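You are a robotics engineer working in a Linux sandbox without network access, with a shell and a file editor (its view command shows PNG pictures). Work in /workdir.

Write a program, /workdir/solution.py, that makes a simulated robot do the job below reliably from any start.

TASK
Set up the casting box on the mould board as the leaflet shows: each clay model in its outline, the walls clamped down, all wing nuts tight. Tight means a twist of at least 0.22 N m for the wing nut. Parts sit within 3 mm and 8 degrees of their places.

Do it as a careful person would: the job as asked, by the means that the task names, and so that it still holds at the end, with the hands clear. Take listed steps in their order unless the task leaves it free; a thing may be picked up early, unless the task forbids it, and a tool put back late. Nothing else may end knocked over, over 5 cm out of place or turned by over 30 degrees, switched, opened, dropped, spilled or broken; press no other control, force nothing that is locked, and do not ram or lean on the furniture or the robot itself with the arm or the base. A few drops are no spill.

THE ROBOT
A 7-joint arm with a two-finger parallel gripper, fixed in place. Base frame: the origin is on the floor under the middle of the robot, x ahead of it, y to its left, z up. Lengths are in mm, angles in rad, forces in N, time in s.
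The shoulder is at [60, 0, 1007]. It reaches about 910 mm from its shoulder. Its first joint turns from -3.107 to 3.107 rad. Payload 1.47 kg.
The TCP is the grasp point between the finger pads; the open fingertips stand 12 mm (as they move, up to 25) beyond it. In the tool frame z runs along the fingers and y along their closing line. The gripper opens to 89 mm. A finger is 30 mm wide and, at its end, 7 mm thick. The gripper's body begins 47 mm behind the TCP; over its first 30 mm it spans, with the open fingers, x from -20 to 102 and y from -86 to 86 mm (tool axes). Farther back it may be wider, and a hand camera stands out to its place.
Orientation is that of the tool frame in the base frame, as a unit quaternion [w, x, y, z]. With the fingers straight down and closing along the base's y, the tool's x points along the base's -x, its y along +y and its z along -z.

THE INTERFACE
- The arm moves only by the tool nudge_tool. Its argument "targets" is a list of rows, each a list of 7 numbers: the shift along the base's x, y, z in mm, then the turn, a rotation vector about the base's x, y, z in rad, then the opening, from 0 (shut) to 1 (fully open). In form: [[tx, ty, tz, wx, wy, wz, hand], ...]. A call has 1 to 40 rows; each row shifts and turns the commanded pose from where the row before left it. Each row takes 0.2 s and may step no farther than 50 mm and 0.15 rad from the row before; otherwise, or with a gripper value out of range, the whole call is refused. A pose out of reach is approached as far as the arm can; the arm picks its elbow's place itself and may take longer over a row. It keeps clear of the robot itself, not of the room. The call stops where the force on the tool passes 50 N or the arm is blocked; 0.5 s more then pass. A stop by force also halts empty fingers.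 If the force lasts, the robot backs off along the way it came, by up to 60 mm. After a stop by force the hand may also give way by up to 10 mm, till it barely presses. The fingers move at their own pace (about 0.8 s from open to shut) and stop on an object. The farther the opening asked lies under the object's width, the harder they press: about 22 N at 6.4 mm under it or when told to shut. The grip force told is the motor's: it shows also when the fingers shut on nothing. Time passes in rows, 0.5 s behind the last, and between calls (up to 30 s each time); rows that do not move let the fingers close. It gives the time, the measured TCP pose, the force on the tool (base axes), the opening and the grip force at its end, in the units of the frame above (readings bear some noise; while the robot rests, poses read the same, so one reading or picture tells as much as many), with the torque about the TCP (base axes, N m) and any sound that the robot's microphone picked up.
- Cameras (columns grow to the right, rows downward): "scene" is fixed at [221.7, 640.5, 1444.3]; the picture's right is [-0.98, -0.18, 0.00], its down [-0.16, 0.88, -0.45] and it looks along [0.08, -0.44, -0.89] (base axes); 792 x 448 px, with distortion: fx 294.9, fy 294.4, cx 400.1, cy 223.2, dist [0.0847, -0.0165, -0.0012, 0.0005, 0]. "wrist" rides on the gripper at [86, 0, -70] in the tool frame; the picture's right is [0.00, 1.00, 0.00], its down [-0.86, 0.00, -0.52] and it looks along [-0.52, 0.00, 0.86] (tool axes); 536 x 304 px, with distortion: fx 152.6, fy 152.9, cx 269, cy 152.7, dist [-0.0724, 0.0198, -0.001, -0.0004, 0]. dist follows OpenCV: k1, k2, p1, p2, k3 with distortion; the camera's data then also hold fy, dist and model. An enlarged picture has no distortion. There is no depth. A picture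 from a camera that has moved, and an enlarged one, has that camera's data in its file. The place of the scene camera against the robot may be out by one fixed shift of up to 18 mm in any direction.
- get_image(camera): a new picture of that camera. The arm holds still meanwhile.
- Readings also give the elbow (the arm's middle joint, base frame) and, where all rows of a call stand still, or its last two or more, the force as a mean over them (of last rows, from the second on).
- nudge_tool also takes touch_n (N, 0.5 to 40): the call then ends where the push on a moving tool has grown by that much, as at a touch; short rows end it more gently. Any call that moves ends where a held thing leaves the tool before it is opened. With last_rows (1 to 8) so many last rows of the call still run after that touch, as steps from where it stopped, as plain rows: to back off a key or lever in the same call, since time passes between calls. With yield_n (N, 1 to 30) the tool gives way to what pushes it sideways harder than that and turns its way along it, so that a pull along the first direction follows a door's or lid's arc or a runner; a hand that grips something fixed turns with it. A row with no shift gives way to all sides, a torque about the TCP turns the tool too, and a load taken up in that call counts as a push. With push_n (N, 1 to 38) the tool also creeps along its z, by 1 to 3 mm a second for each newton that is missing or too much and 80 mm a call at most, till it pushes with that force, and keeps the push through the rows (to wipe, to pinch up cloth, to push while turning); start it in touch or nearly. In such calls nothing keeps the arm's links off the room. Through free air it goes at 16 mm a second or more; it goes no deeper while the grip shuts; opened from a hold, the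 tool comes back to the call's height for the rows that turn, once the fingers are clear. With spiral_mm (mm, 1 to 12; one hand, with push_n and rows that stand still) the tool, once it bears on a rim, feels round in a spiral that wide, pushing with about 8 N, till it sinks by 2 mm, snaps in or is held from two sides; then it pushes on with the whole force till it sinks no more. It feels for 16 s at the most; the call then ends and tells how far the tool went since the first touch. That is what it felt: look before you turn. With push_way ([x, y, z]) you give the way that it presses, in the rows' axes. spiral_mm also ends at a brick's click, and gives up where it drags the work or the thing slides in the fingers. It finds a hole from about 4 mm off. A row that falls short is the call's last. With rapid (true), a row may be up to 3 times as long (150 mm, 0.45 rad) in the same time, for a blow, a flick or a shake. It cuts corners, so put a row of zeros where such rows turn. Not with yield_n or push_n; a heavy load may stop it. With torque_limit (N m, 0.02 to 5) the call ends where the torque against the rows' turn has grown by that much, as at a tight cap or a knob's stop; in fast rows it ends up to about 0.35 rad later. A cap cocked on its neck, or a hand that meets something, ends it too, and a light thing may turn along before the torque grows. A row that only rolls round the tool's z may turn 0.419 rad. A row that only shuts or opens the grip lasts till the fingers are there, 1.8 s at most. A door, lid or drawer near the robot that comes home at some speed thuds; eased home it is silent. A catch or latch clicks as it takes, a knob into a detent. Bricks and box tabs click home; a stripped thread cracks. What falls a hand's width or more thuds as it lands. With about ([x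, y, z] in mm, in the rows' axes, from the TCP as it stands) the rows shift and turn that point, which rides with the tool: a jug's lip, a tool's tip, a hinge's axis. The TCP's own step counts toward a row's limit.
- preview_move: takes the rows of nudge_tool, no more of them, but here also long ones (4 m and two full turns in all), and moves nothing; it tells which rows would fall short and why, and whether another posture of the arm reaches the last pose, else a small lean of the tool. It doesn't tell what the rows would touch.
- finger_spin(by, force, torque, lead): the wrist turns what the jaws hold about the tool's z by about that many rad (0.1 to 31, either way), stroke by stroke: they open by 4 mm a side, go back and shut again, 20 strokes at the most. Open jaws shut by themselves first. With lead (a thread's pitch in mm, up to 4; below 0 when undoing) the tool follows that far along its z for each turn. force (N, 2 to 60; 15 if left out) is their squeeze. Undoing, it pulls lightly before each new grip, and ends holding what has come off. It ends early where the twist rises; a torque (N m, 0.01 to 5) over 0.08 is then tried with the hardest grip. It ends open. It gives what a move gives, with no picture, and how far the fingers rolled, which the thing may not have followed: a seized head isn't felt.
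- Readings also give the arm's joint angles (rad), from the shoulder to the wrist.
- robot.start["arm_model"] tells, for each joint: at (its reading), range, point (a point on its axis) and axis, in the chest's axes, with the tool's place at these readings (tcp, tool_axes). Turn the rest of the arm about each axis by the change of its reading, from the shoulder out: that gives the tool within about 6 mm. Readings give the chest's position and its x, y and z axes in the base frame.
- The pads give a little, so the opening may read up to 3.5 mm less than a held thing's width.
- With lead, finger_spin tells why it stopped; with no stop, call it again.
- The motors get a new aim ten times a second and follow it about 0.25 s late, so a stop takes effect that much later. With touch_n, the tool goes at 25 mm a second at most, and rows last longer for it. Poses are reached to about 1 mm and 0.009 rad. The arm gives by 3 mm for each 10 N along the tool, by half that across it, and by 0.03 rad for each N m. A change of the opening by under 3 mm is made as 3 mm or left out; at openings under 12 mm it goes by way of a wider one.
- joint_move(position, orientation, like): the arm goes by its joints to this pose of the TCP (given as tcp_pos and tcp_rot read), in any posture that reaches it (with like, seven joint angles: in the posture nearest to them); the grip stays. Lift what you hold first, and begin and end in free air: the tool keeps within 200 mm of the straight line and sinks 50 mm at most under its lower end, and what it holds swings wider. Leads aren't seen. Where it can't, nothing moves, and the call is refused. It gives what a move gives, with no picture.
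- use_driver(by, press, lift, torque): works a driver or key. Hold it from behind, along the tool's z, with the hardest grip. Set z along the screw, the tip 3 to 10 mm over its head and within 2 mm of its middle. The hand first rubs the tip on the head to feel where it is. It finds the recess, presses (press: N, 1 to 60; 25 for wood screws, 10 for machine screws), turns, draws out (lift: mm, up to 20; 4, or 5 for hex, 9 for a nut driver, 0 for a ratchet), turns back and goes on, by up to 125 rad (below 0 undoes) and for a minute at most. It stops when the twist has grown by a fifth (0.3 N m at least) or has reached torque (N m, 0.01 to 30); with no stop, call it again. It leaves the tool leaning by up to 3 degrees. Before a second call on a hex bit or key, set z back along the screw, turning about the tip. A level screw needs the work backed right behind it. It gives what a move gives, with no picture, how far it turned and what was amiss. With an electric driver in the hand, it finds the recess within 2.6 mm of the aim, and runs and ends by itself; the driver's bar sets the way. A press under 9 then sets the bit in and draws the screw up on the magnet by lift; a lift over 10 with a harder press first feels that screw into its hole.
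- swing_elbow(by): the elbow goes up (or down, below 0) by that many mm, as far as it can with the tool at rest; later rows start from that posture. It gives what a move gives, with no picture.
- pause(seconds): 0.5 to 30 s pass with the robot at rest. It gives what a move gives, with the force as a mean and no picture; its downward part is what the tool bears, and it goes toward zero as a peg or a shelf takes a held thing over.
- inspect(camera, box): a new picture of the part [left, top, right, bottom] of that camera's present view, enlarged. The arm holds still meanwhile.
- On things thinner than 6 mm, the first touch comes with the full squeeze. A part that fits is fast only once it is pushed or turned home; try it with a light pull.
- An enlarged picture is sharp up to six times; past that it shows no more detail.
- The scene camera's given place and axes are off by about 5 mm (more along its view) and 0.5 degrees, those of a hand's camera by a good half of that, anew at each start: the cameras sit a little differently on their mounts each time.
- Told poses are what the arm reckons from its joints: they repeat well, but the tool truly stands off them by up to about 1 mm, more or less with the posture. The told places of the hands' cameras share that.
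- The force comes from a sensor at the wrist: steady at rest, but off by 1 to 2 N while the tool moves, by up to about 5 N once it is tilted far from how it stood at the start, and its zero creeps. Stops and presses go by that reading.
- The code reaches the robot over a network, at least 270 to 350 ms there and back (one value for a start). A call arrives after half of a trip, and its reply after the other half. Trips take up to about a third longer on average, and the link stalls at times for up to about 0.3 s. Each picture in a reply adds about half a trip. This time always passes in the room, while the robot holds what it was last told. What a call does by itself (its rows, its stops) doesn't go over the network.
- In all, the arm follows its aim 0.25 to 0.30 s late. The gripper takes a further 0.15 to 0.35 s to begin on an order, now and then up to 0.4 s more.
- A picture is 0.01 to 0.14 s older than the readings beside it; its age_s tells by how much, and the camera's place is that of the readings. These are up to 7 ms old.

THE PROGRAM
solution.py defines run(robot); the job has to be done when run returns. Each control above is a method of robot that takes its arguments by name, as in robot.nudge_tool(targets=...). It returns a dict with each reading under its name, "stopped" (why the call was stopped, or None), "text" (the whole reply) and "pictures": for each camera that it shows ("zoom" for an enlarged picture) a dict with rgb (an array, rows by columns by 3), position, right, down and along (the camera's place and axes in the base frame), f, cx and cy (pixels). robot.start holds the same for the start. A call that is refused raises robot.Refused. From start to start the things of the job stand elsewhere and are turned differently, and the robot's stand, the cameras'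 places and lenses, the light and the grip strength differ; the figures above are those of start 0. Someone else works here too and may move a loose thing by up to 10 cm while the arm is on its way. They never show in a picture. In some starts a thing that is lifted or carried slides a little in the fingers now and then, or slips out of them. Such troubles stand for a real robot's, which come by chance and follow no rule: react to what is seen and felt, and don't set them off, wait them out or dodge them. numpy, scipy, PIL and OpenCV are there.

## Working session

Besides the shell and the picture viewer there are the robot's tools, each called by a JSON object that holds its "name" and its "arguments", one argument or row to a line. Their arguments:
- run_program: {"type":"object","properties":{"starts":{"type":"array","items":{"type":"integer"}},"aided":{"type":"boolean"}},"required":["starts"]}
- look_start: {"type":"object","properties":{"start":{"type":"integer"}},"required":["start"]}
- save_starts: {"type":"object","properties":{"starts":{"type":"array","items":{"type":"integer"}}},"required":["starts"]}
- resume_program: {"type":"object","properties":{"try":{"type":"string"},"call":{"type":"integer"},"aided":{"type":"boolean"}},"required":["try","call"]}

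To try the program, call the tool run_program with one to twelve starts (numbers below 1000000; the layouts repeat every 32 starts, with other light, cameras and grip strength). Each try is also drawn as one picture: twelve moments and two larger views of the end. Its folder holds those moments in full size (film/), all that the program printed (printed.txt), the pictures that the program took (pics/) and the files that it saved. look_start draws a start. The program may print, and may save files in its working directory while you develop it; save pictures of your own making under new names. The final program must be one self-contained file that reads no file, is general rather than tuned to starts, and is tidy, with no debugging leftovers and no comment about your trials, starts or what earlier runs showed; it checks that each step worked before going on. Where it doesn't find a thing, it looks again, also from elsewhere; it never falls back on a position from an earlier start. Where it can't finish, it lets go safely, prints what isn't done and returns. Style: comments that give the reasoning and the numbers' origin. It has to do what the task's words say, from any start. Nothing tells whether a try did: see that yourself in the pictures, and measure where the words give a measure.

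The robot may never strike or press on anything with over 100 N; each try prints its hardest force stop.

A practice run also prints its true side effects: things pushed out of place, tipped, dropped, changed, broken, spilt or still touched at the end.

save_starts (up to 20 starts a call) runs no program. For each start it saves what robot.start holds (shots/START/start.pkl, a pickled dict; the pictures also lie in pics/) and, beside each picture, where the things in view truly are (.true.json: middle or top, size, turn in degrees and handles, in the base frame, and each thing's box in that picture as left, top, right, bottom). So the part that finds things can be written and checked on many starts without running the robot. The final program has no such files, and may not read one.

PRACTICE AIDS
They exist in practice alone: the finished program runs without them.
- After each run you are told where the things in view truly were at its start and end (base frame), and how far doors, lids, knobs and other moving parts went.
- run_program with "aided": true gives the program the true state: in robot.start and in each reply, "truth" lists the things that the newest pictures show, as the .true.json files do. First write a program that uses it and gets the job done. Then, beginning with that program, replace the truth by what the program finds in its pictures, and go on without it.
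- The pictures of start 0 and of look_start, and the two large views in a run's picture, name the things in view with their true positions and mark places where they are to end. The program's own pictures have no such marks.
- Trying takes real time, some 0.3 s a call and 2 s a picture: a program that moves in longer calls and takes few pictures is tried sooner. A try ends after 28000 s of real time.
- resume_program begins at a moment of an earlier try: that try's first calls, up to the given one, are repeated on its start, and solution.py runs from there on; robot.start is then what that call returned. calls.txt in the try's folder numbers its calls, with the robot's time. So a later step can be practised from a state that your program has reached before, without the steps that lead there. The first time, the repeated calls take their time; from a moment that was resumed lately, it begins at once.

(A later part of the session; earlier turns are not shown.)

```bash
cd /workdir && cat dev/p3.py dev/p4.py
```

```text
# ---------------------------------------------------------------------------
# The hand and the arm.
# ---------------------------------------------------------------------------
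FULL_GAP = 88.7
FINGERS_DOWN = pose(turn=(0, np.pi, 0))
STILL = np.zeros(6)    # a row that doesn't move


def tip_length(gap):
    """How far the fingertips stand beyond the TCP: they swing on 55 mm links, from 12 out to 25 mm."""
    return np.sqrt(55.0 ** 2 - (gap / 2 - 8.9) ** 2) - 30.0


def box_points(x, y, z, step):
    """Points on the faces of a box, at most step apart."""
    axes = [np.linspace(a, b, int(abs(b - a) / step) + 2) for a, b in (x, y, z)]
    points = np.stack(np.meshgrid(*axes), -1).reshape(-1, 3)
    return points[(np.isclose(points, points.min(0)) | np.isclose(points, points.max(0))).any(1)]


def finger_boxes(gap):
    """A finger is 32 mm wide, 7 mm thick over its last 18 mm and 12 mm thick above."""
    tip = tip_length(gap)
    return [((-16, 16), (side * gap / 2, side * (gap / 2 + thick)), (tip - top, tip - bottom))
            for side in (1, -1) for thick, bottom, top in ((7, 0, 18), (12, 18, 45))]


@functools.lru_cache(None)
def finger_shape(gap):
    links = rect(-16, 16, -gap / 2 - 42, gap / 2 + 42), tip_length(gap) - 90, tip_length(gap) - 45
    return Shape([(rect(*x, *y), *z) for x, y, z in finger_boxes(gap)] + [links], step=20)


@functools.lru_cache(None)
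def finger_points(*gaps):
    return np.vstack([box_points(*box, 3.0) for gap in gaps for box in finger_boxes(gap)])


@functools.lru_cache(None)
def body_points(gap):
    """The rest of the hand in the tool frame, as measured in pictures of it."""
    tip = tip_length(gap)
    boxes = [((-22, 22), (-51, 51), (-90, -47)), ((-37, 37), (-51, 51), (-190, -90)),
             ((-57, -34), (-30, 30), (-120, -78)),    # the cable box
             ((69, 107), (-19, 19), (-103, -64)), ((37, 90), (-10, 10), (-150, -95))]    # camera and bracket
    boxes += [((-14, 14), (side * gap / 2, side * (gap / 2 + out)), (tip - 90, tip - above))    # the links
              for side in (1, -1) for out, above in ((20, 42), (31, 56), (42, 68))]
    return np.vstack([box_points(*box, 10.0) for box in boxes])


# The last links, in the tool frame with the wrist at 0: the sixth joint lies 247 mm behind
# the TCP and 76 mm toward the robot.
WRIST_POINTS = np.vstack([box_points((-45, 45), (-45, 45), (-290, -190), 12.0),
                          box_points((-121, -45), (-75, 75), (-292, -202), 12.0)])


class Failed(Exception):
    """A step didn't work."""


class Arm:
    def __init__(self, robot):
        self.robot = robot
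        self._read(robot.start)
        self.aim = self.T
        self.hand = min(1.0, self.gap / FULL_GAP)
        model, chest = robot.start["arm_model"], np.array(robot.start["chest position"])
        self.zero, self.limits = np.array(model["at"]), np.array(model["range"])
        self.points, self.axes = np.array(model["point"]) + chest, unit(model["axis"])
        self.shoulder = self.points[0]
        self.home = pose(np.array(model["tcp"]) + chest)
        self.home[:3, :3] = Rotation.from_matrix(np.array(model["tool_axes"]).T).as_matrix()

    def _read(self, reply):
        w, x, y, z = reply["tcp_rot"]
        self.T = pose(reply["tcp_pos"], Rotation.from_quat([x, y, z, w]).as_rotvec())
        self.gap, self.joints = reply["finger_gap"], np.array(reply["joint angles"])
        self.force, self.torque = np.array(reply["force"]), np.array(reply["wrist_torque"])
        self.stopped, self.text = reply["stopped"], reply["text"]
        return reply

    def call(self, control, **arguments):
        try:
            return self._read(getattr(self.robot, control)(**arguments))
        except self.robot.Refused as refusal:
            raise Failed(f"the robot refused a move ({refusal})") from refusal

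    # A tool pose is described by the bearing, radius and height of the TCP about the shoulder,
    # the wrist's angle, and the lean from the vertical. Paths that are straight in these
    # keep the same distance from the robot and never cross the wrist's end stop.
    def polar(self, T):
        x, y = T[:2, 3] - self.shoulder[:2]
        bearing, axis = np.arctan2(y, x), np.cross(-UP, T[:3, 2])
        lean = unit(axis) * np.arctan2(np.linalg.norm(axis), -T[2, 2])
        yaw = yaw_of(pose(turn=-lean) @ T @ FINGERS_DOWN)
        return np.r_[bearing, np.hypot(x, y), T[2, 3], wrap(bearing - yaw - np.pi), lean[:2]]

    def cartesian(self, polar):
        bearing, radius, z, wrist, *lean = polar
        x, y = self.shoulder[:2] + radius * np.array([np.cos(bearing), np.sin(bearing)])
        return pose((x, y, z), (*lean, 0)) @ flat(0, 0, 0, bearing - wrist - np.pi) @ FINGERS_DOWN

    def radius(self, point):
        return np.linalg.norm(point[:2] - self.shoulder[:2])

    def posture(self, T):
        """The joints for a tool pose with the elbow straight up (third joint at 0); None if out of reach."""
        bearing, radius, _, wrist, *_ = self.polar(T)
        bend = np.interp(radius, (200, 700), (2.9, 0.9))
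        q = np.array([bearing, 1.35 - 0.6 * bend, 0, bend, 0, 1.0, wrist])
        for _ in range(25):
            turns = Rotation.from_rotvec(self.axes * (q - self.zero)[:, None]).as_matrix()
            chain, axes, points = np.eye(4), [], []
            for R, axis, point in zip(turns, self.axes, self.points):
                axes.append(chain[:3, :3] @ axis)
                points.append(apply(chain, point))
                chain = chain @ np.vstack([np.c_[R, point - R @ point], (0, 0, 0, 1)])
            tool = chain @ self.home
            # Lengths count in units of 300 mm, about a link, to be of a size with the angles.
            error = difference(T, tool, np.eye(3)) / (300, 300, 300, 1, 1, 1)
            if np.linalg.norm(error) < 1e-3:
                inside = (q > self.limits[:, 0] + 0.02).all() and (q < self.limits[:, 1] - 0.02).all()
                return q if inside and q[3] > 0.6 else None    # the arm is stretched straight at 0.4
            J = np.c_[np.cross(axes, tool[:3, 3] - points) / 300, axes].T
            J[:, 2] = 0
            q = q + np.clip(J.T @ np.linalg.solve(J @ J.T + 1e-3 * np.eye(6), error), -0.4, 0.4)
        return None

    def path(self, start, target, step=45.0, turn=0.135):
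        """The poses after start on the way to target."""
        a, b = self.polar(start), self.polar(target)
        b[0] = a[0] + wrap(b[0] - a[0])
        length = np.linalg.norm(target[:3, 3] - start[:3, 3])
        if length < 80 and np.linalg.norm(rotvec(target @ inv(start))) < 0.3:
            way = difference(target, start, np.eye(3))
            n = int(max(length / step, np.linalg.norm(way[3:]) / turn)) + 1
            return [stepped(start, way * (i + 1) / n, np.eye(3)) for i in range(n)]
        d = b - a
        length = np.linalg.norm([d[0] * max(a[1], b[1]), d[1], d[2]])
        n = int(max(length / step, np.hypot(d[0] - d[3], 1.5 * np.linalg.norm(d[4:])) / turn) * 1.05) + 1
        return [self.cartesian(a + d * (i + 1) / n) for i in range(n)]

    def rows(self, steps, gaps=None, **options):
        """Runs steps of the commanded pose, each with its own opening if gaps are given."""
        hands = np.clip(np.divide(gaps, FULL_GAP), 0, 1) if gaps else [self.hand] * len(steps)
        rows = [[*map(float, step), float(hand)] for step, hand in zip(steps, hands)]
        for i in range(0, len(rows), 40):
            self.call("nudge_tool", targets=rows[i:i + 40], **options)
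            self.hand = rows[i:i + 40][-1][6]
            if self.stopped:
                self.aim = self.T
                break
            for row in rows[i:i + 40]:
                self.aim = stepped(self.aim, np.array(row[:6]), np.eye(3))

    def follow(self, poses, rest=2, **options):
        """Moves through the poses; rest rows at the end let the lagging motors arrive."""
        steps = [difference(b, a, np.eye(3)) for a, b in zip([self.aim] + poses, poses)]
        self.rows(steps + [STILL] * rest, **options)

    def move(self, target, step=45.0, turn=0.135, **options):
        self.follow(self.path(self.aim, target, step, turn), **options)

    def error(self, target):
        way = difference(target, self.T, np.eye(3))
        return np.linalg.norm(way[:3]), np.linalg.norm(way[3:])

    def settle(self):
        """At rest in free air the tool is where it was told to go, give or take 0.5 mm: this keeps aim true."""
        self.aim = stepped(self.aim, 0.3 * difference(self.T, self.aim, np.eye(3)), np.eye(3))

    def set_gap(self, gap):
        self.rows([STILL] * 2, [gap] * 2)

    def straighten(self, target):
        """Goes to target by the joints, ending with the elbow over the arm's plane."""
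        q = self.posture(target)
        if q is not None:
            x, y, z, w = Rotation.from_matrix(target[:3, :3]).as_quat()
            with contextlib.suppress(Failed):    # the posture only helps, so a refusal does no harm
                self.call("joint_move", position=target[:3, 3].tolist(), orientation=[w, x, y, z], like=q.tolist())
                self.aim = self.T


# ---------------------------------------------------------------------------
# Finding the board, and calibrating the hand camera on it.
# ---------------------------------------------------------------------------
TABLE_HEIGHTS = (710.0, 740.0, 770.0)    # what work tables measure; the board's size tells the true one


def plan_view(picture, image, frame, half, step):
    """The image as it lies on the xy plane of a frame, and its pixels per mm there (0 out of view)."""
    x, y = np.meshgrid(*(np.arange(-h, h + 0.01, step) for h in half))
    points = apply(frame, np.dstack([x, y, 0 * x]))
    return picture.sample(image, picture.project(points)), picture.shows(points, 2) * picture.pixels_per_mm(points)


def spot_board(picture, around, reach):
    """The best match of a white plate with four grey grooves in a wide picture: (correlation, pose)."""
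    step, half = 5.0, 215.0
    whiteness = np.sqrt(picture.rgb.min(2).astype(np.float32))
    x, y = np.meshgrid(*[np.arange(-half, half + 0.01, step / 2)] * 2)
    best = (-1.0, None)
    for z in np.add(TABLE_HEIGHTS, BOARD_THICK):
        view, seen = plan_view(picture, whiteness, flat(*around[:2], z), [reach + half] * 2, step)
        view = np.where(seen, view, np.median(whiteness)).astype(np.float32)
        for yaw in np.radians(np.arange(0, 180, 4)):
            u, v = np.abs(x * np.cos(yaw) + y * np.sin(yaw)), np.abs(y * np.cos(yaw) - x * np.sin(yaw))
            beyond = np.maximum(u - BOARD_HALF[0], v - BOARD_HALF[1])
            groove = (np.abs(u - GROOVE_X) < GROOVE_HALF) | (np.abs(v - GROOVE_Y) < GROOVE_HALF)
            plate = cv2.GaussianBlur((beyond < 0) * (1 - 0.5 * groove), (0, 0), 1)[::2, ::2]
            area = beyond[::2, ::2] < 14    # the plate and a dark rim of table round it
            plate = (plate - plate[area].mean()) * area
            match, mean, square = (cv2.matchTemplate(image, kernel.astype(np.float32), cv2.TM_CCORR)
                                   for image, kernel in ((view, plate), (view, area / area.sum()),
                                                         (view * view, area / area.sum())))
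            match /= np.linalg.norm(plate) * np.sqrt(area.sum() * (square - mean * mean).clip(1))
            _, score, _, cell = cv2.minMaxLoc(match)
            if score > best[0]:
                best = score, flat(*(around[:2] + step * np.array(cell) - reach), z, yaw)
    return best


def fit_outlines(picture, guesses, reach):
    """The board's pose as one close picture shows it, if it lies within reach of one of the guesses."""
    shifts = grid((1, 0, 0), (0, 1, 0), reach, reach, 1.5)
    fits = [refine(OUTLINES, T, [picture], (8, 8, 15, 0.02, 0.02, 0.1), reaches=(3.5, 2.5, 1.8, 1.2, 0.8, 0.6))
            for T in sweep(OUTLINES, guesses, shifts, [picture], 1.0, keep=4)]
    return max(fits, key=lambda fit: fit.support)


def white_of(picture, board):
    """The board's tone. Its hue is taken only where the light doesn't burn it out."""
    points = apply(board, grid((1, 0, 0), (0, 1, 0), GROOVE_X + 6, GROOVE_Y + 6, 2))
    tones = picture.sample(picture.tone, picture.project(points)[None])[0]
    hues = tones / tones.mean(1, keepdims=True)
    return np.median(hues[tones.max(1) < np.sqrt(240)], axis=0) * np.median(tones)


def calibrate(pictures, boards):
    """The camera's correction and the board's pose with which all pictures agree.

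    boards: the board's pose as each picture shows it without a correction.
    """
    start = flat(*np.mean([T[:3, 3] for T in boards], axis=0), yaw_of(boards[0]))
    matches = []
    for picture, T in zip(pictures, boards):
        points = apply(T, OUTLINES.point)
        uv, normals, weight = picture.find_edges(points, OUTLINES.tangent @ T[:3, :3].T, 0.6, lines=True)
        good = (weight > 0.3) & picture.shows(points, 4)
        matches.append((picture, OUTLINES.point[good], uv[good],
                        normals[good] / picture.pixels_per_mm(points[good])[:, None]))

    def unpack(x):
        return pose(x[:3], x[3:6]), stepped(start, x[6:], np.eye(3))

    def misses(x):
        correction, board = unpack(x)
        out = []
        for picture, points, uv, normals in matches:
            picture.correct(correction)
            out.append(((picture.project(apply(board, points)) - uv) * normals).sum(1))
        return np.concatenate(out)

    # The board lies level: its two tilts stay at 0.
    free = np.delete(np.eye(12), (9, 10), axis=1) * ([1] * 3 + [0.01] * 3 + [1] * 3 + [0.01])
    solution = optimize.least_squares(lambda x: misses(free @ x), np.zeros(10), loss="soft_l1", f_scale=0.3)
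    return (*unpack(free @ solution.x), np.sqrt(np.mean(misses(free @ solution.x) ** 2)))


# ---------------------------------------------------------------------------
# Finding things that rest on a level surface: their outlines are matched against
# a plan view of the pictures' edges, and the best matches are fitted in full.
# ---------------------------------------------------------------------------
PLAN_STEP = 1.5


class Rest:
    """One way for a shape to rest on a surface at z = 0, centred on the z axis."""

    def __init__(self, kind, turn=np.eye(4), period=2 * np.pi, level=None, prop=0.0):
        """period: the turn about the vertical after which it looks the same.

        level: the height of the edges to match, if it isn't that of most edges that show from above.
        prop: the height of a bump that it rocks on.
        """
        shape, R = SHAPES[kind], turn[:3, :3]
        x, y, _ = apply(turn, shape.middle)
        self.T = shifted(turn, (-x, -y, prop - apply(turn, shape.vertices)[:, 2].min()))
        self.tilt = 0.003 + prop / shape.radius / 2
        if level == 0:
            edges = np.flatnonzero(shape.point[:, 2] < 0.1)
        else:
            edges = shape.edges_from(apply(inv(self.T), (1, 2, 5000)))
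            edges = edges[np.maximum(shape.face_a[edges] @ R[2], shape.face_b[edges] @ R[2]) > 0.05]
        points, tangents = apply(self.T, shape.point[edges]), shape.tangent[edges] @ R.T
        self.level = 2 * round(np.median(points[:, 2]) / 2) if level is None else level
        near = (np.abs(points[:, 2] - self.level) < 8) & (np.abs(tangents[:, 2]) < 0.7)
        self.points = points[near] @ (1, 1j, 0)
        self.ways = np.exp(2j * np.angle(tangents[near] @ (1, 1j, 0)))
        # Turns are tried so finely that the outline's tips move by 3 mm.
        self.yaws = np.linspace(0, period, int(period * np.abs(self.points).max() / 3) + 1, endpoint=False)


def shadow(things, eye, frame, half, step=PLAN_STEP, rim=1.5):
    """The cells of a plan view that things cover as seen from the eye, with a rim round them."""
    mask = np.zeros([int((2 * h + 0.01) / step) + 1 for h in half[::-1]], np.uint8)
    to_frame = inv(frame)
    eye = apply(to_frame, eye)
    for shape, T in things:
        for corners in shape.corners:
            corners = apply(to_frame @ T, corners)
            flattened = eye[:2] + (corners - eye)[:, :2] * eye[2] / (eye[2] - corners[:, 2:]).clip(20)
            cv2.fillConvexPoly(mask, cv2.convexHull(np.round((flattened + half) / step).astype(np.int32)), 1)
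    return cv2.dilate(mask, np.ones((2 * round(rim / step) + 1,) * 2, np.uint8)) > 0


def edge_field(pictures, frame, half, known):
    """The edges on a frame's plane as complex numbers: strength from 0 to 1, and twice their direction."""
    total, weights = 0, 1e-9
    for picture in pictures:
        tone, scale = plan_view(picture, picture.tone, frame, half, PLAN_STEP)
        gx, gy = (cv2.Sobel(tone, -1, i, 1 - i, scale=1 / 8) for i in (1, 0))
        field = ((gy - 1j * gx) ** 2).sum(2)
        strength = np.sqrt(np.abs(field)) + 1e-6
        # Where pictures overlap, the one with the finest pixels counts most.
        weight = scale ** 4 * ~shadow(picture.screens + known, picture.eye, frame, half)
        total, weights = total + weight * field / strength / (strength + 0.3), weights + weight
    return ndimage.gaussian_filter(total / weights, 0.8).astype(np.complex64)


class Search:
    """Looks for shapes on the plane of a frame, within half (x, y) of its origin, beside the known things."""

    def __init__(self, pictures, frame, half, known):
        self.pictures, self.frame, self.half = pictures, frame, np.array(half, float)
        # What lies under the plane is background.
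        self.known = [(shape, T) for shape, T in known if apply(T, shape.vertices)[:, 2].max() > frame[2, 3] + 1]
        self.spectra = {}

    def matches(self, rest, keep):
        """The poses at which the outline matches best, with their scores."""
        if rest.level not in self.spectra:
            field = edge_field(self.pictures, self.frame @ flat(0, 0, rest.level), self.half, self.known)
            self.spectra[rest.level] = fft.fft2(field, [fft.next_fast_len(n) for n in field.shape])
        spectrum = self.spectra[rest.level]
        best, best_yaw = np.zeros(spectrum.shape, np.float32), np.zeros(spectrum.shape, np.float32)
        for yaw in rest.yaws:
            cells = np.round(-rest.points * np.exp(1j * yaw) / PLAN_STEP)
            template = np.zeros_like(spectrum)
            np.add.at(template, (cells.imag.astype(int) % best.shape[0], cells.real.astype(int) % best.shape[1]),
                      np.conj(rest.ways * np.exp(2j * yaw)) / len(cells))
            score = fft.ifft2(fft.fft2(template) * spectrum).real
            best_yaw[score > best] = yaw
            best = np.maximum(best, score)
        found = []
        for _ in range(keep):
            _, score, _, (x, y) = cv2.minMaxLoc(best)
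            place = flat(*(PLAN_STEP * np.array((x, y)) - self.half), 0, best_yaw[y, x])
            found.append((score, self.frame @ place @ rest.T))
            # A long thing also matches all along itself.
            axes = int(max(6, rest.points.real.max() / 2.5) / PLAN_STEP), int(5 / PLAN_STEP)
            cv2.ellipse(best, (x, y), axes, float(np.degrees(best_yaw[y, x])), 0, 360, 0, -1)
        return [(score, T) for score, T in found if score > 0.08]

    def find(self, kind, rests, keep):
        """The best matches of a kind of thing, as (merit, fitted pose, the picture that shows it best).

        The merit adds half the match's score to the fit's support: the true thing gets 0.8 to 1.3.
        """
        shape, fits = SHAPES[kind], []
        for rest in rests:
            for score, T in self.matches(rest, keep):
                picture = max(self.pictures, key=lambda p: len(shape.edges_seen(T, p, self.known)) ** 2
                              * p.pixels_per_mm(T[:3, 3]))
                fit = refine(shape, T, [picture], (5, 5, 0.3 + 20 * rest.tilt, rest.tilt, rest.tilt, 0.2),
                             screens=self.known, reaches=(3.5, 2.5, 1.8, 1.2, 0.8, 0.6))
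                place = fit.T @ inv(rest.T)
                T = flat(*place[:2, 3], self.frame[2, 3], yaw_of(place)) @ rest.T
                # A thing of which less than half is in view can't be told from a look-alike.
                in_view = min(1, 2 * fit.count / len(shape.edges_from(apply(inv(T), picture.eye))))
                fits.append((fit.support * in_view + score / 2, T, picture))
        return fits


@functools.lru_cache(32)
def coloured(picture, name, slack=0.0):
    """1 where a pixel is nearer to the named colour than to any other, give or take slack.

    Brightness counts little, as shade changes it twenty times more than it changes the hue.
    """
    r, g, b = np.moveaxis(2 * np.log(picture.tone / picture.white), -1, 0)
    distances = {key: np.sqrt((r - g - red) ** 2 + (b - g - blue) ** 2 + (((r + g + b) / 3 - bright) / 20) ** 2)
                 for key, (red, blue, bright) in COLOURS.items()}
    return (distances[name] <= np.min(list(distances.values()), axis=0) + slack).astype(np.float32)


def colour_share(picture, kind, T, screens):
    """How much of a part at T has its kind's colour in the picture."""
    points = apply(T, SHAPES[kind].inner)
    points = points[picture.sees(points, screens)]
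    return picture.sample(coloured(picture, kind, 0.05), picture.project(points)[None]).mean() if len(points) else 0


class Patches:
    """Where plan views show a kind's colour that the known things don't account for.

    A cell counts for the thing if it has the colour and against it if it hasn't. It doesn't count if it
    lies off the table, or in a thing that looks alike, or in another thing that might hide the one sought.
    """

    def __init__(self, kind, pictures, frame, half, alike, others):
        self.shape, self.frame, self.half, self.views = SHAPES[kind], frame, np.array(half, float), []
        self.step = np.clip(max(half) / 120, 0.5, PLAN_STEP)
        for picture in pictures:
            colours = np.dstack([coloured(picture, name) for name in (kind, "table")])
            colours, seen = plan_view(picture, colours, frame, half, self.step)
            colour, table = np.moveaxis(colours > 0.5, -1, 0) & (seen > 0)
            table = ndimage.binary_opening(table, iterations=3) | self.shadow(others, picture.eye)
            ground = np.zeros(table.shape, np.uint8)
            if table.any():
                cv2.fillConvexPoly(ground, cv2.convexHull(np.argwhere(table)[:, ::-1].astype(np.int32)), 1)
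            hidden = self.shadow([(shape, T) for shape, T in others if shape is not BOARD], picture.eye)
            telling = (seen > 0) & (ground > 0) & ~self.shadow(alike + picture.screens, picture.eye, 3)
            # Blur and glints rob a thing of colour more often than they lend it to its surroundings.
            self.views.append((picture.eye, np.where(colour, 1, (hidden - 1) / 2) * telling))

    def shadow(self, things, eye, rim=0):
        return shadow(things, eye, self.frame, self.half, self.step, rim)

    def spots(self):
        """The middles of the patches, those nearest to the thing's size first."""
        size, found = 0.6 * np.prod(np.sort(np.ptp(self.shape.vertices, axis=0))[1:]) / self.step ** 2, []
        for _, cells in self.views:
            _, _, stats, middles = cv2.connectedComponentsWithStats(ndimage.binary_opening(cells > 0).astype(np.uint8))
            found += zip(np.abs(np.log(stats[1:, cv2.CC_STAT_AREA] / size)), middles[1:] * self.step - self.half)
        return [apply(self.frame, (*middle, 0)) for misfit, middle in sorted(found, key=lambda f: f[0]) if misfit < 2.3]

    def covered(self, T):
        """The counts of the cells that the thing covers at T."""
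        return np.concatenate([cells[self.shadow([(self.shape, T)], eye)] for eye, cells in self.views])

    def fit(self, reach):
        """The pose, with its middle within reach (x, y, z) of the frame's origin, that covers the patches best."""
        def unpack(x):
            return self.frame @ pose(x[:3], Rotation.from_euler("ZYX", x[3:]).as_rotvec()) @ pose(-self.shape.middle)

        bounds = [(-limit, limit) for limit in (*reach, np.pi, np.pi / 2, np.pi)]
        return unpack(optimize.differential_evolution(lambda x: -self.covered(unpack(x)).sum(), bounds, maxiter=100,
                                                      tol=0, polish=False, seed=0).x)


def peg_tone(picture, name, T):
    """How bright the brighter of a model's peg places is against its surroundings, with the model's frame at T."""
    ring = np.c_[oval(0, 0, 1, sides=12), np.zeros(12)]

    def tone(place, radius):
        pixels = picture.project(apply(T, (*place, 0) + radius * ring))
        return np.median(picture.sample(picture.tone, pixels[None]).mean(2))

    return max(tone(place, 1.2) / tone(place, 5) for place in PEG_PLACES[name])


# A nut that lies on its side rolls onto one wing, by 14.7 degrees. One that has fallen
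# may also lie on both wing tips and the hub's rim, with its axis dipping by 32.7 degrees.
NUT_DIP = 0.57
RESTS = {name: [Rest(name, period=np.pi if name == "leaf" else 2 * np.pi)] for name in MODELS}
RESTS.update({
    "long wall": [Rest("long wall", period=np.pi)],
    "short wall": [Rest("short wall", period=np.pi)],
    "bar": [Rest("bar", period=np.pi)],
    "washer": [Rest("washer", period=0)],
    "nut": [Rest("nut", pose(turn=(0, roll, 0)) @ STANDING) for roll in (0.257, -0.257)]
           + [Rest("nut", period=np.pi, level=16),    # midway between the tops of hub and wings
              Rest("nut", pose(turn=(NUT_DIP, 0, 0)) @ STANDING)],
    "leaflet": [Rest("leaflet", flat(0, 0, 0, yaw), np.pi, level=0) for yaw in (0, np.pi)],
    "tub": [Rest("tub", period=0, level=0)],
})
# Further ways in which a part may lie after a fall.
OVERTURNED = pose((0, 0, MODEL_THICK), (0, np.pi, 0))
FALLEN = {name: [Rest(name, OVERTURNED, prop=RELIEF)] for name in MODELS}
FALLEN.update({kind: [Rest(kind, flat(0, 0, 0, yaw) @ STANDING, np.pi) for yaw in (0, np.pi)]
               for kind in ("long wall", "short wall")})
FALLEN["washer"] = [Rest("washer", STANDING, np.pi, level=16)]
# And those from which it first has to be toppled.
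AWKWARD = {kind: [Rest(kind, OVERTURNED, np.pi)] for kind in ("long wall", "short wall")}
AWKWARD.update({"bar": [Rest("bar", STANDING, np.pi)], "nut": [Rest("nut", OVERTURNED, np.pi, level=18)]})
```

```bash
cd /workdir && cat dev/p5.py dev/p6.py
```

```text
# ---------------------------------------------------------------------------
# What stands on the table, and how the hand can take it.
# ---------------------------------------------------------------------------
# As an obstacle the leaflet is a stair, so that the hand may work close to its foot.
# The tub is given 12 mm more: it is seen from afar, and is as high as the hand's wide parts.
BULKS = {
    "leaflet": Shape([(rect(-210, 210, 126 * z / 269 - 97, 97), 0, z + 27) for z in range(0, 269, 27)], step=200),
    "tub": Shape([(oval(0, 0, 78.5), 0, 125)], step=200),
    **{name: Shape([(p, 0, MODEL_THICK) for p in pieces] + [(0.8 * p, 0, MODEL_THICK + RELIEF) for p in pieces], step=50)
       for name, (_, pieces) in MODELS.items()},
}
ROBOT_COLUMN = Shape([(oval(0, 0, 80, sides=12), 0, 400)], step=200)
# A part that is tipped up this far, to about 30 degrees from upright, falls onto its foot.
# Tipped farther, the wrist would touch the table.
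TIPPINGS = np.radians((65, 62, 59))
# For a quarter turn the hand first leans the other way; at 44 degrees the camera would touch the table.
HEAD_START, WALL_HEAD_START = np.radians((28, 40))


class Thing:
    def __init__(self, kind, T, askew=False):
        self.kind, self.shape, self.T, self.askew = kind, SHAPES[kind], T, askew
        self.bulk = BULKS.get(kind, self.shape)
        self.long = self.shape.radius > 60
        self.placed = False
        self.bad_grasps = []

    @property
    def centre(self):
        return apply(self.T, self.shape.middle)

    @property
    def foot(self):
        return apply(self.T, self.shape.vertices)[:, 2].min()

    def let_go(self, T, level):
        """Takes the pose in which it ends when it is let go at T on a level surface."""
        self.T = T
        if upright(self):
            self.T = flat(*T[:2, 3], level, yaw_of(T))


class Heights:
    """The highest top within a margin of each square millimetre of the table."""
    HALF = 1000

    def __init__(self, things, floor, margin):
        self.corner = floor[:2] - self.HALF
        self.map = np.full((2 * self.HALF,) * 2, floor[2], np.float32)
        prisms = [apply(T, corners) for shape, T in things for corners in shape.corners]
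        for corners in sorted(prisms, key=lambda c: c[:, 2].max()):
            hull = np.round(16 * cv2.convexHull((corners[:, :2] - self.corner).astype(np.float32))).astype(np.int32)
            top = float(max(floor[2], corners[:, 2].max()))
            cv2.fillConvexPoly(self.map, hull, top, shift=4)
            cv2.polylines(self.map, [hull], True, top, int(2 * margin), shift=4)

    def room(self, points):
        """How far the points could sink."""
        x, y = np.round(points[:, :2] - self.corner).astype(int).clip(0, 2 * self.HALF - 1).T
        return (points[:, 2] - self.map[y, x]).min()


class Bench:
    def __init__(self, board, shoulder):
        self.board, self.things, self.rack, self.clutter = board, [], [], []
        self.table = board[2, 3] - BOARD_THICK
        self.floor = np.r_[shoulder[:2], self.table]
        self.fixtures = [(BOARD, board), (PEGS, board)] + [(STUD, board @ flat(x, y, 0)) for x, y in STUDS]
        # The table is known to be there wherever things have stood on it, and between those places.
        self.ground = box(BOARD.vertices, board, 0)[:, :2]

    def add(self, thing):
        self.things.append(thing)
        self.ground = np.vstack([self.ground, apply(thing.T, thing.shape.vertices)[:, :2]])

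    def on_table(self, points, margin):
        hull = cv2.convexHull(self.ground.astype(np.float32))
        return all(cv2.pointPolygonTest(hull, (float(x), float(y)), True) > margin for x, y, _ in points)

    def loose(self, kind=None):
        return [t for t in self.things if not t.placed and t.kind in KIT and kind in (None, t.kind)]

    def part_at(self, kind, place):
        """The part of this kind that has been put at a place on the board, or None."""
        goal = (self.board @ place)[:2, 3]
        return next((t for t in self.things if t.placed and t.kind == kind and np.linalg.norm(t.T[:2, 3] - goal) < 10),
                    None)

    def screens(self, without=None):
        return self.fixtures + [(t.shape, t.T) for t in self.things if t is not without]

    def heights(self, margin, without=None):
        things = [(t.bulk, t.T) for t in self.things if t is not without] + [(ROBOT_COLUMN, flat(*self.floor))]
        return Heights(self.fixtures + self.rack + self.clutter + things, self.floor, margin)


def closing_lines(thing):
    """Where level jaws meet the thing at two points straight across, so that it won't turn.

    Gives frames under the middle of those points, with y along the closing line, and the widths.
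    """
    points = apply(thing.T, thing.shape.point)
    for turn in np.radians(np.arange(0, 360, 5)):
        frame = flat(*thing.centre[:2], thing.foot, yaw_of(thing.T) + turn)
        x, y, _ = apply(inv(frame), points).T
        a, b = np.meshgrid(x[y > y.max() - 0.25], x[y < y.min() + 0.25])
        # Of the pairs that face each other within 5 degrees, the one nearest the thing's middle.
        middles = (a + b)[np.abs(a - b) < 0.09 * np.ptp(y)] / 2
        if len(middles) and np.ptp(y) < (55 if thing.long else 50):
            yield frame @ flat(middles[np.abs(middles).argmin()], (y.max() + y.min()) / 2, 0), np.ptp(y)


class Grasp:
    def __init__(self, thing, line, width, offset=0.0, lean=(0.0, 0.0), play=7.0):
        """offset: of the fingers along their width. lean: about tool x and y. play: of each open finger."""
        self.width, self.gap = width, width + 2 * play
        self.least, self.margin = width - 4, 2    # the narrowest sound grip, and the least room beside a finger
        T = line @ FINGERS_DOWN @ pose(turn=(*lean, 0)) @ pose((offset, 0, -tip_length(width)))
        lowest = apply(T, finger_points(round(width), round(self.gap)))[:, 2].min()
        self.T = shifted(T, UP * (line[2, 3] + tip_height(thing) - lowest))
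        self.hold = inv(self.T) @ thing.T    # the thing's pose in the tool frame
        # Narrow grips through the thing's middle, with the middle of the pads, hold best.
        astray = np.linalg.norm(line[:2, 3] - thing.centre[:2])
        self.cost = width / 20 + astray / 4 + abs(offset) / thing.shape.radius * 2 + (7 - play) / 4
        self.cost += 5 * sum(abs(wrap(yaw_of(self.T) - yaw, np.pi)) < 0.3 for yaw in thing.bad_grasps)


def tip_height(thing):
    """How far over a thing's foot the fingertips end."""
    if thing.kind == "nut":
        return 3.0 if upright(thing) else 0.6    # a lying nut's lower wing is only 4 mm high
    if "wall" in thing.kind:
        return 30.0 if upright(thing) else 2.4    # above the rack's ribs
    if thing.kind in MODELS and not upright(thing):
        return 2.0 - RELIEF if face_down(thing) else 7.0
    return 1.2 if thing.kind == "washer" else 2.0


def upright(thing):
    return lean_of(thing.T) < 0.7    # a nut's balance point, on the rim of its foot, is at 40 degrees


def on_edge(thing):
    return "wall" in thing.kind and upright(thing)


def dipping(thing):
    return thing.kind == "nut" and lean_of(thing.T) > np.pi / 2 + NUT_DIP / 2


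def face_down(thing):
    return thing.kind in MODELS and lean_of(thing.T) > 0.75 * np.pi


def placing_grasps(thing):
    """Upright grasps from which the thing can go straight to its place."""
    if thing.kind == "nut":
        return hub_grasps(thing)
    # Long things are held a little toward the camera's end, which brings a slot or hole into its view.
    offsets = {"long wall": [15], "short wall": [15], "bar": [25]}.get(thing.kind, [0, 5, -5, 10, -10])
    return [Grasp(thing, line, width, offset, play=play) for line, width in closing_lines(thing)
            for offset in offsets for play in (7, 4)]


def hub_grasps(nut):
    """Grasps across a standing nut's hub, with its wings between the fingers: so it can't twist out of them."""
    return [Grasp(nut, flat(*nut.T[:2, 3], nut.foot, yaw_of(nut.T) + half), 2 * NUT_HUB, play=play)
            for half in (0, np.pi) for play in (7, 4)]


def tipping_grasps(thing):
    """Grasps from which a lying thing is tipped up about the closing line, the camera's side rising.

    What needs a full quarter turn is taken with the hand leaning the other way, and so with a finger's corner.
    """
    if face_down(thing):
        return [Grasp(thing, line, width, 2, (0, -HEAD_START), play)
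                for line, width in closing_lines(thing) for play in (7, 4)]
    x, y, _ = thing.T[:3, 2]

    def line(along, up):
        return flat(*apply(thing.T, (along, 0, up))[:2], thing.foot, np.arctan2(-y, -x))

    if thing.kind == "nut":    # by the wing ends, with the fingers' edge 8 mm from its foot
        return [Grasp(thing, line(0, 15.5), NUT_SPAN - 0.5, 10 if dipping(thing) else 8.5, play=play)
                for play in (7, 4)]
    if "wall" in thing.kind:    # by a tab, with one finger in the slot and 2 mm from the slot's end
        tab, up = thing.shape.vertices[:, 0].max() - TAB / 2, 27.0 if thing.kind == "long wall" else 9.6
        return [Grasp(thing, line(end * tab, up), TAB, 0, (0, -WALL_HEAD_START), (SLOT - 7) / 2) for end in (1, -1)]
    # What stands on its rim is taken across its breadth, with the fingers' edge.
    middle = flat(*thing.centre[:2], thing.foot, np.arctan2(-y, -x))
    across = apply(inv(middle) @ thing.T, thing.shape.vertices)[:, 1]
    middle = middle @ flat(0, (across.max() + across.min()) / 2, 0)
    return [Grasp(thing, middle @ flat(0, 0, 0, half), np.ptp(across), 11, play=play)
            for half in (0, np.pi) for play in (7, 4)]


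def both_ways(along, across):
    """The turns about tool x and y that lean the hand by these angles about its closing line and across it."""
    return {(a * across, b * along) for a in (1, -1) for b in (1, -1)}


def fetching_grasps(thing, along, across):
    """Any square grasps that lean by these angles."""
    lines, grasps = list(closing_lines(thing)), []
    if thing.kind == "nut" and not upright(thing):
        # Along its axis a lying nut is 21 mm wide, or 16 where the jaws meet only one wing and turn it.
        x, y, _ = thing.T[:3, 2]
        lines += [(flat(*thing.centre[:2], thing.foot, np.arctan2(y, x) + side * np.pi / 2), 18.5 + 2 * dipping(thing))
                  for side in (1, -1)]
    for line, width in lines:
        for lean in both_ways(along, across):
            if thing.long:
                offsets = [0, 40, -40] + [75, -75] * bool(across)
            else:    # a leaning finger reaches down with one corner only, so the thing is taken 3 mm from that
                offsets = [13 * np.sign(lean[1])] if along else [0, 6, -6, 12, -12]
            grasps += [Grasp(thing, line, width, offset, lean, play) for offset in offsets for play in (6, 3.5)]
    return grasps


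def rough_grasps(thing, along, across):
    """Grasps of any part that stands out, for what lies hemmed in or askew: it may turn as the jaws shut."""
    points, grasps = apply(thing.T, thing.shape.point), []
    stations, turns = (range(-90, 91, 15), (0, 180)) if thing.long else ([0], range(0, 360, 15))
    for station, turn in itertools.product(stations, np.radians(turns)):
        frame = flat(*thing.centre[:2], 0, yaw_of(thing.T) + turn) @ flat(station, 0, 0)
        x, y, z = (local := apply(inv(frame), points))[np.abs(local[:, 0]) < 25].T
        for tips in np.arange(z.min() + 1, z.max() - 3.5, 3):    # the pads need 3.5 mm to hold
            upper = z > tips - 1
            middle = [(v[upper].max() + v[upper].min()) / 2 for v in (x, y)]
            line, width = frame @ flat(*middle, tips - tip_height(thing)), np.ptp(y[upper])
            # Sides that don't face each other at one height tend to spring out of the jaws.
            skew = abs(z[upper][y[upper].argmax()] - z[upper][y[upper].argmin()]) / max(width, 4) * thing.askew
            for lean, play in itertools.product(both_ways(along, across), (5, 2)):
                for offset in [12 * np.sign(lean[1])] if along else [0] if thing.long else (0, 8, -8, 13, -13):
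                    grasps.append(Grasp(thing, line, width, offset, lean, play))
                    grasps[-1].least, grasps[-1].margin = 3.0, 0
                    grasps[-1].cost += 30 / (z.max() - tips) + min(skew, 1)
    return grasps


# ---------------------------------------------------------------------------
# Looking and moving among the things.
# ---------------------------------------------------------------------------
# The camera's line to what it is aimed at, in the tool frame: nearly along the fingers and well clear of them.
SIGHT = np.array([-0.17, 0, 1])
WRIST_LIMIT = 2.75    # the joint ends at 3.05 and drifts by up to 0.3 against this angle


class NoWay(Failed):
    """A move wasn't begun."""


class FellShort(Failed):
    """The arm ended near its aim, but didn't reach it."""


class Worker:
    def __init__(self, robot):
        self.arm = Arm(robot)
        self.pictures = robot.start["pictures"]
        self.mount = inv(self.arm.T) @ told_camera(self.pictures["wrist"])
        self.correction, self.white = np.eye(4), None
        self.ceiling = self.pictures["scene"]["position"][2] - 60    # the scene camera hangs over the table
        self.bench = None
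        self.elbow_play = 0.3    # each move lets the elbow drift sideways a little, which eats up reach
        self.held = self.hold = self.width = None    # the thing in the jaws, its pose there, its width

    def hand_points(self, T, gap):
        wrist = apply(flat(0, 0, 0, -self.arm.polar(T)[3]), WRIST_POINTS)
        return apply(T, np.vstack([body_points(round(gap)), wrist]))

    def moving_points(self, T):
        """Points all over the hand, with the tool at T, and over what it holds."""
        points = [self.hand_points(T, self.arm.gap), apply(T, finger_points(round(self.arm.gap))[::3])]
        return np.vstack(points + ([apply(T @ self.hold, self.held.shape.point)] if self.held else []))

    def reaches(self, T, in_passing=False):
        """Whether the arm gets to T with its wrist bent (a straight wrist may flip) and under the ceiling.

        Poses in passing have looser limits, so that there is a way between any two that are within the strict ones.
        """
        q, slack = self.arm.posture(T), float(in_passing)
        return (q is not None and q[5] > 0.33 - 0.13 * slack
                and abs(self.arm.polar(T)[3]) < WRIST_LIMIT + 0.1 + 0.05 * slack
                and self.hand_points(T, 0)[:, 2].max() < self.ceiling + 20 * slack)

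    def routes(self, start, target):
        """Up, across and down: level with the higher end first, and drawn in toward the robot if need be."""
        def over(T, z):
            poses = (shifted(T, UP * rise) for rise in np.arange(z - T[2, 3], 0, -15))
            return next(filter(self.reaches, poses), T)

        ends = [self.arm.polar(T) for T in (start, target)]
        low, high = sorted(end[2] for end in ends)
        for z in [*np.arange(high, self.ceiling - 200, 15), *np.arange(high - 20, low, -20)]:
            first, last = over(start, z), over(target, z)
            for radius in (np.inf, 620, 500, 380):
                if radius == np.inf or radius < max(end[1] for end in ends):
                    middle = [self.arm.cartesian([end[0], min(end[1], radius), z, *end[3:]]) for end in ends]
                    corners = [start, first, *middle, last, target]
                    yield [(a, b) for a, b in zip(corners, corners[1:]) if not np.allclose(a, b, atol=1e-3)]
        yield [(start, target)]

    def travel(self, target):
        """Goes to target by a way that keeps 12 mm beside and 10 mm above everything."""
        arm, heights = self.arm, self.bench.heights(12, self.held)

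        def lift(T):    # straight up from a free pose is free
            return any(np.allclose(T[:2], end[:2], atol=1e-3) and T[2, 3] > end[2, 3] - 0.1
                       for end in (arm.aim, target))

        def free(T):    # it isn't known to 25 mm how far down a thing hangs that was taken askew
            return heights.room(self.moving_points(T)) > (35 if self.held and self.held.askew else 10)

        # A part is carried low for as far as the way is free, so that it stays near if it slips.
        level = arm.path(arm.aim, shifted(target, UP * (arm.aim[2, 3] - target[2, 3])), 14, 0.06) if self.held else []
        routes = itertools.chain(([(arm.aim, start)] + legs for start in list(itertools.takewhile(free, level))[-2:-1]
                                  for legs in self.routes(start, target)), self.routes(arm.aim, target))
        for legs in routes:
            poses = [T for a, b in legs for T in arm.path(a, b, 14, 0.06) if not lift(T)]
            if all(map(free, poses)) and all(self.reaches(T, in_passing=True) for T in poses[::4]):
                # It also goes at half speed. The motors lag, so a row of rest keeps them from cutting a corner.
                step = 22 if self.held else 45
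                arm.follow([T for a, b in legs for T in arm.path(a, b, step) + [b]], rest=1)
                return self.arrive(target)
        raise NoWay("there is no free way for the hand")

    def move(self, target, step=20.0):
        self.arm.move(target, step)
        self.arrive(target)

    def rise(self, height):
        self.move(shifted(self.arm.aim, UP * height), 15 if self.held else 30)

    def arrive(self, target):
        arm, stopped = self.arm, self.arm.stopped
        self.check_grip()
        distance, angle = arm.error(target)
        if stopped or distance > 5 or angle > 0.04:
            arm.aim = arm.T
            if stopped:
                raise Failed(f"the arm didn't arrive ({stopped})")
            self.elbow_play = 0.1
            raise FellShort("the arm fell short")
        arm.settle()

    def lower(self, target, step, touch):
        """Goes straight down to target's height or until it touches; gives how far above that it ended."""
        arm, start = self.arm, self.arm.aim
        arm.move(shifted(start, UP * (target[2, 3] - start[2, 3])), step, touch_n=touch)
        if arm.stopped:    # a touch leaves the commanded pose on the line that it came down
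            arm.aim = shifted(start, UP * (arm.T[2, 3] - start[2, 3]))
        self.check_grip()
        return arm.T[2, 3] - target[2, 3]

    def check_grip(self):
        arm, thing = self.arm, self.held
        if not thing:
            return
        thing.T = arm.T @ self.hold
        if arm.stopped and "force" not in arm.stopped:
            arm.set_gap(0)    # gives empty fingers the time to shut
        if arm.gap < 2.5:    # less than a nut's wing, the thinnest thing here
            fall = self.bench.heights(1, thing).room(apply(thing.T, thing.shape.vertices))
            self.held, thing.T, thing.askew = None, shifted(thing.T, -UP * max(fall, 0)), True
            raise Failed(f"the {thing.kind} slipped out of the fingers")
        if arm.gap < self.width - 6 and not thing.askew:
            self.width = arm.gap
            raise Failed(f"the {thing.kind} has turned in the fingers")

    def look(self, points):
        """An enlarged picture from the hand camera that holds these points."""
        arm, camera = self.arm, self.arm.T @ self.mount
        lens = Picture({**self.pictures["wrist"], **dict(zip(("right", "down", "along", "position"), camera[:3].T))},
                       self.correction)
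        size = np.array(lens.rgb.shape[1::-1])
        pixels = lens.project(points).clip(0, size)
        half = size / 2 * np.clip(((np.ptp(pixels, axis=0) + 4) / size).max(), 1 / 6, 1)
        middle = np.clip((pixels.min(0) + pixels.max(0)) / 2, half, size - half)
        reply = arm.robot.inspect(camera="wrist", box=[round(v) for v in (*(middle - half), *(middle + half))])
        # The fingers are drawn 1 mm wide of their places, lest they hide the edges that they touch.
        fingers = [(finger_shape(round(arm.gap + 2)), arm.T)]
        return Picture(reply["pictures"]["zoom"], self.correction, fingers, self.white)

    def tool_pose(self, point, wrist, out=0.0, side=0.0):
        """The pose with the TCP at a point, leaning outward and sideways by these angles."""
        bearing, radius, z, *_ = self.arm.polar(flat(*point) @ FINGERS_DOWN)
        c, s = np.cos(bearing), np.sin(bearing)
        return self.arm.cartesian([bearing, radius, z, wrist, out * s + side * c, side * s - out * c])

    def view_pose(self, point, height, wrist, out=0.0, side=0.0):
        """The tool pose from which the camera looks at a point from that height above it."""
        T = self.tool_pose(point, wrist, out, side)
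        ray = T[:3, :3] @ SIGHT
        return shifted(T, ray * height / ray[2] - T[:3, :3] @ self.mount[:3, 3])

    def go_to_view(self, point, height, wrist=0.0, out=0.0, side=0.0):
        """Travels to the free view of a point that is most like the one asked for."""
        arm, heights = self.arm, self.bench.heights(14)
        options = sorted(itertools.product((1, 0.87, 0.75, 1.25, 1.5), {wrist, 0, 1.2, -1.2, 2.3, -2.3},
                                           np.arange(-0.36, 0.9, 0.12)),
                         key=lambda o: abs(o[0] - 1) + abs(o[1] - wrist) / 2 + abs(o[2] - out))
        poses = (self.view_pose(point, height * scale, turn, lean, side) for scale, turn, lean in options)
        free = (T for T in poses if heights.room(self.moving_points(T)) > 15 and self.reaches(T))
        for T in itertools.islice(free, 6):
            with contextlib.suppress(NoWay):
                with contextlib.suppress(FellShort):    # the picture is as good from near by
                    self.travel(T)
                if abs(arm.joints[2]) > self.elbow_play and not side and heights.room(self.moving_points(T)) > 40:
                    arm.straighten(T)
                return
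        raise NoWay("there is no free place for the camera")
```

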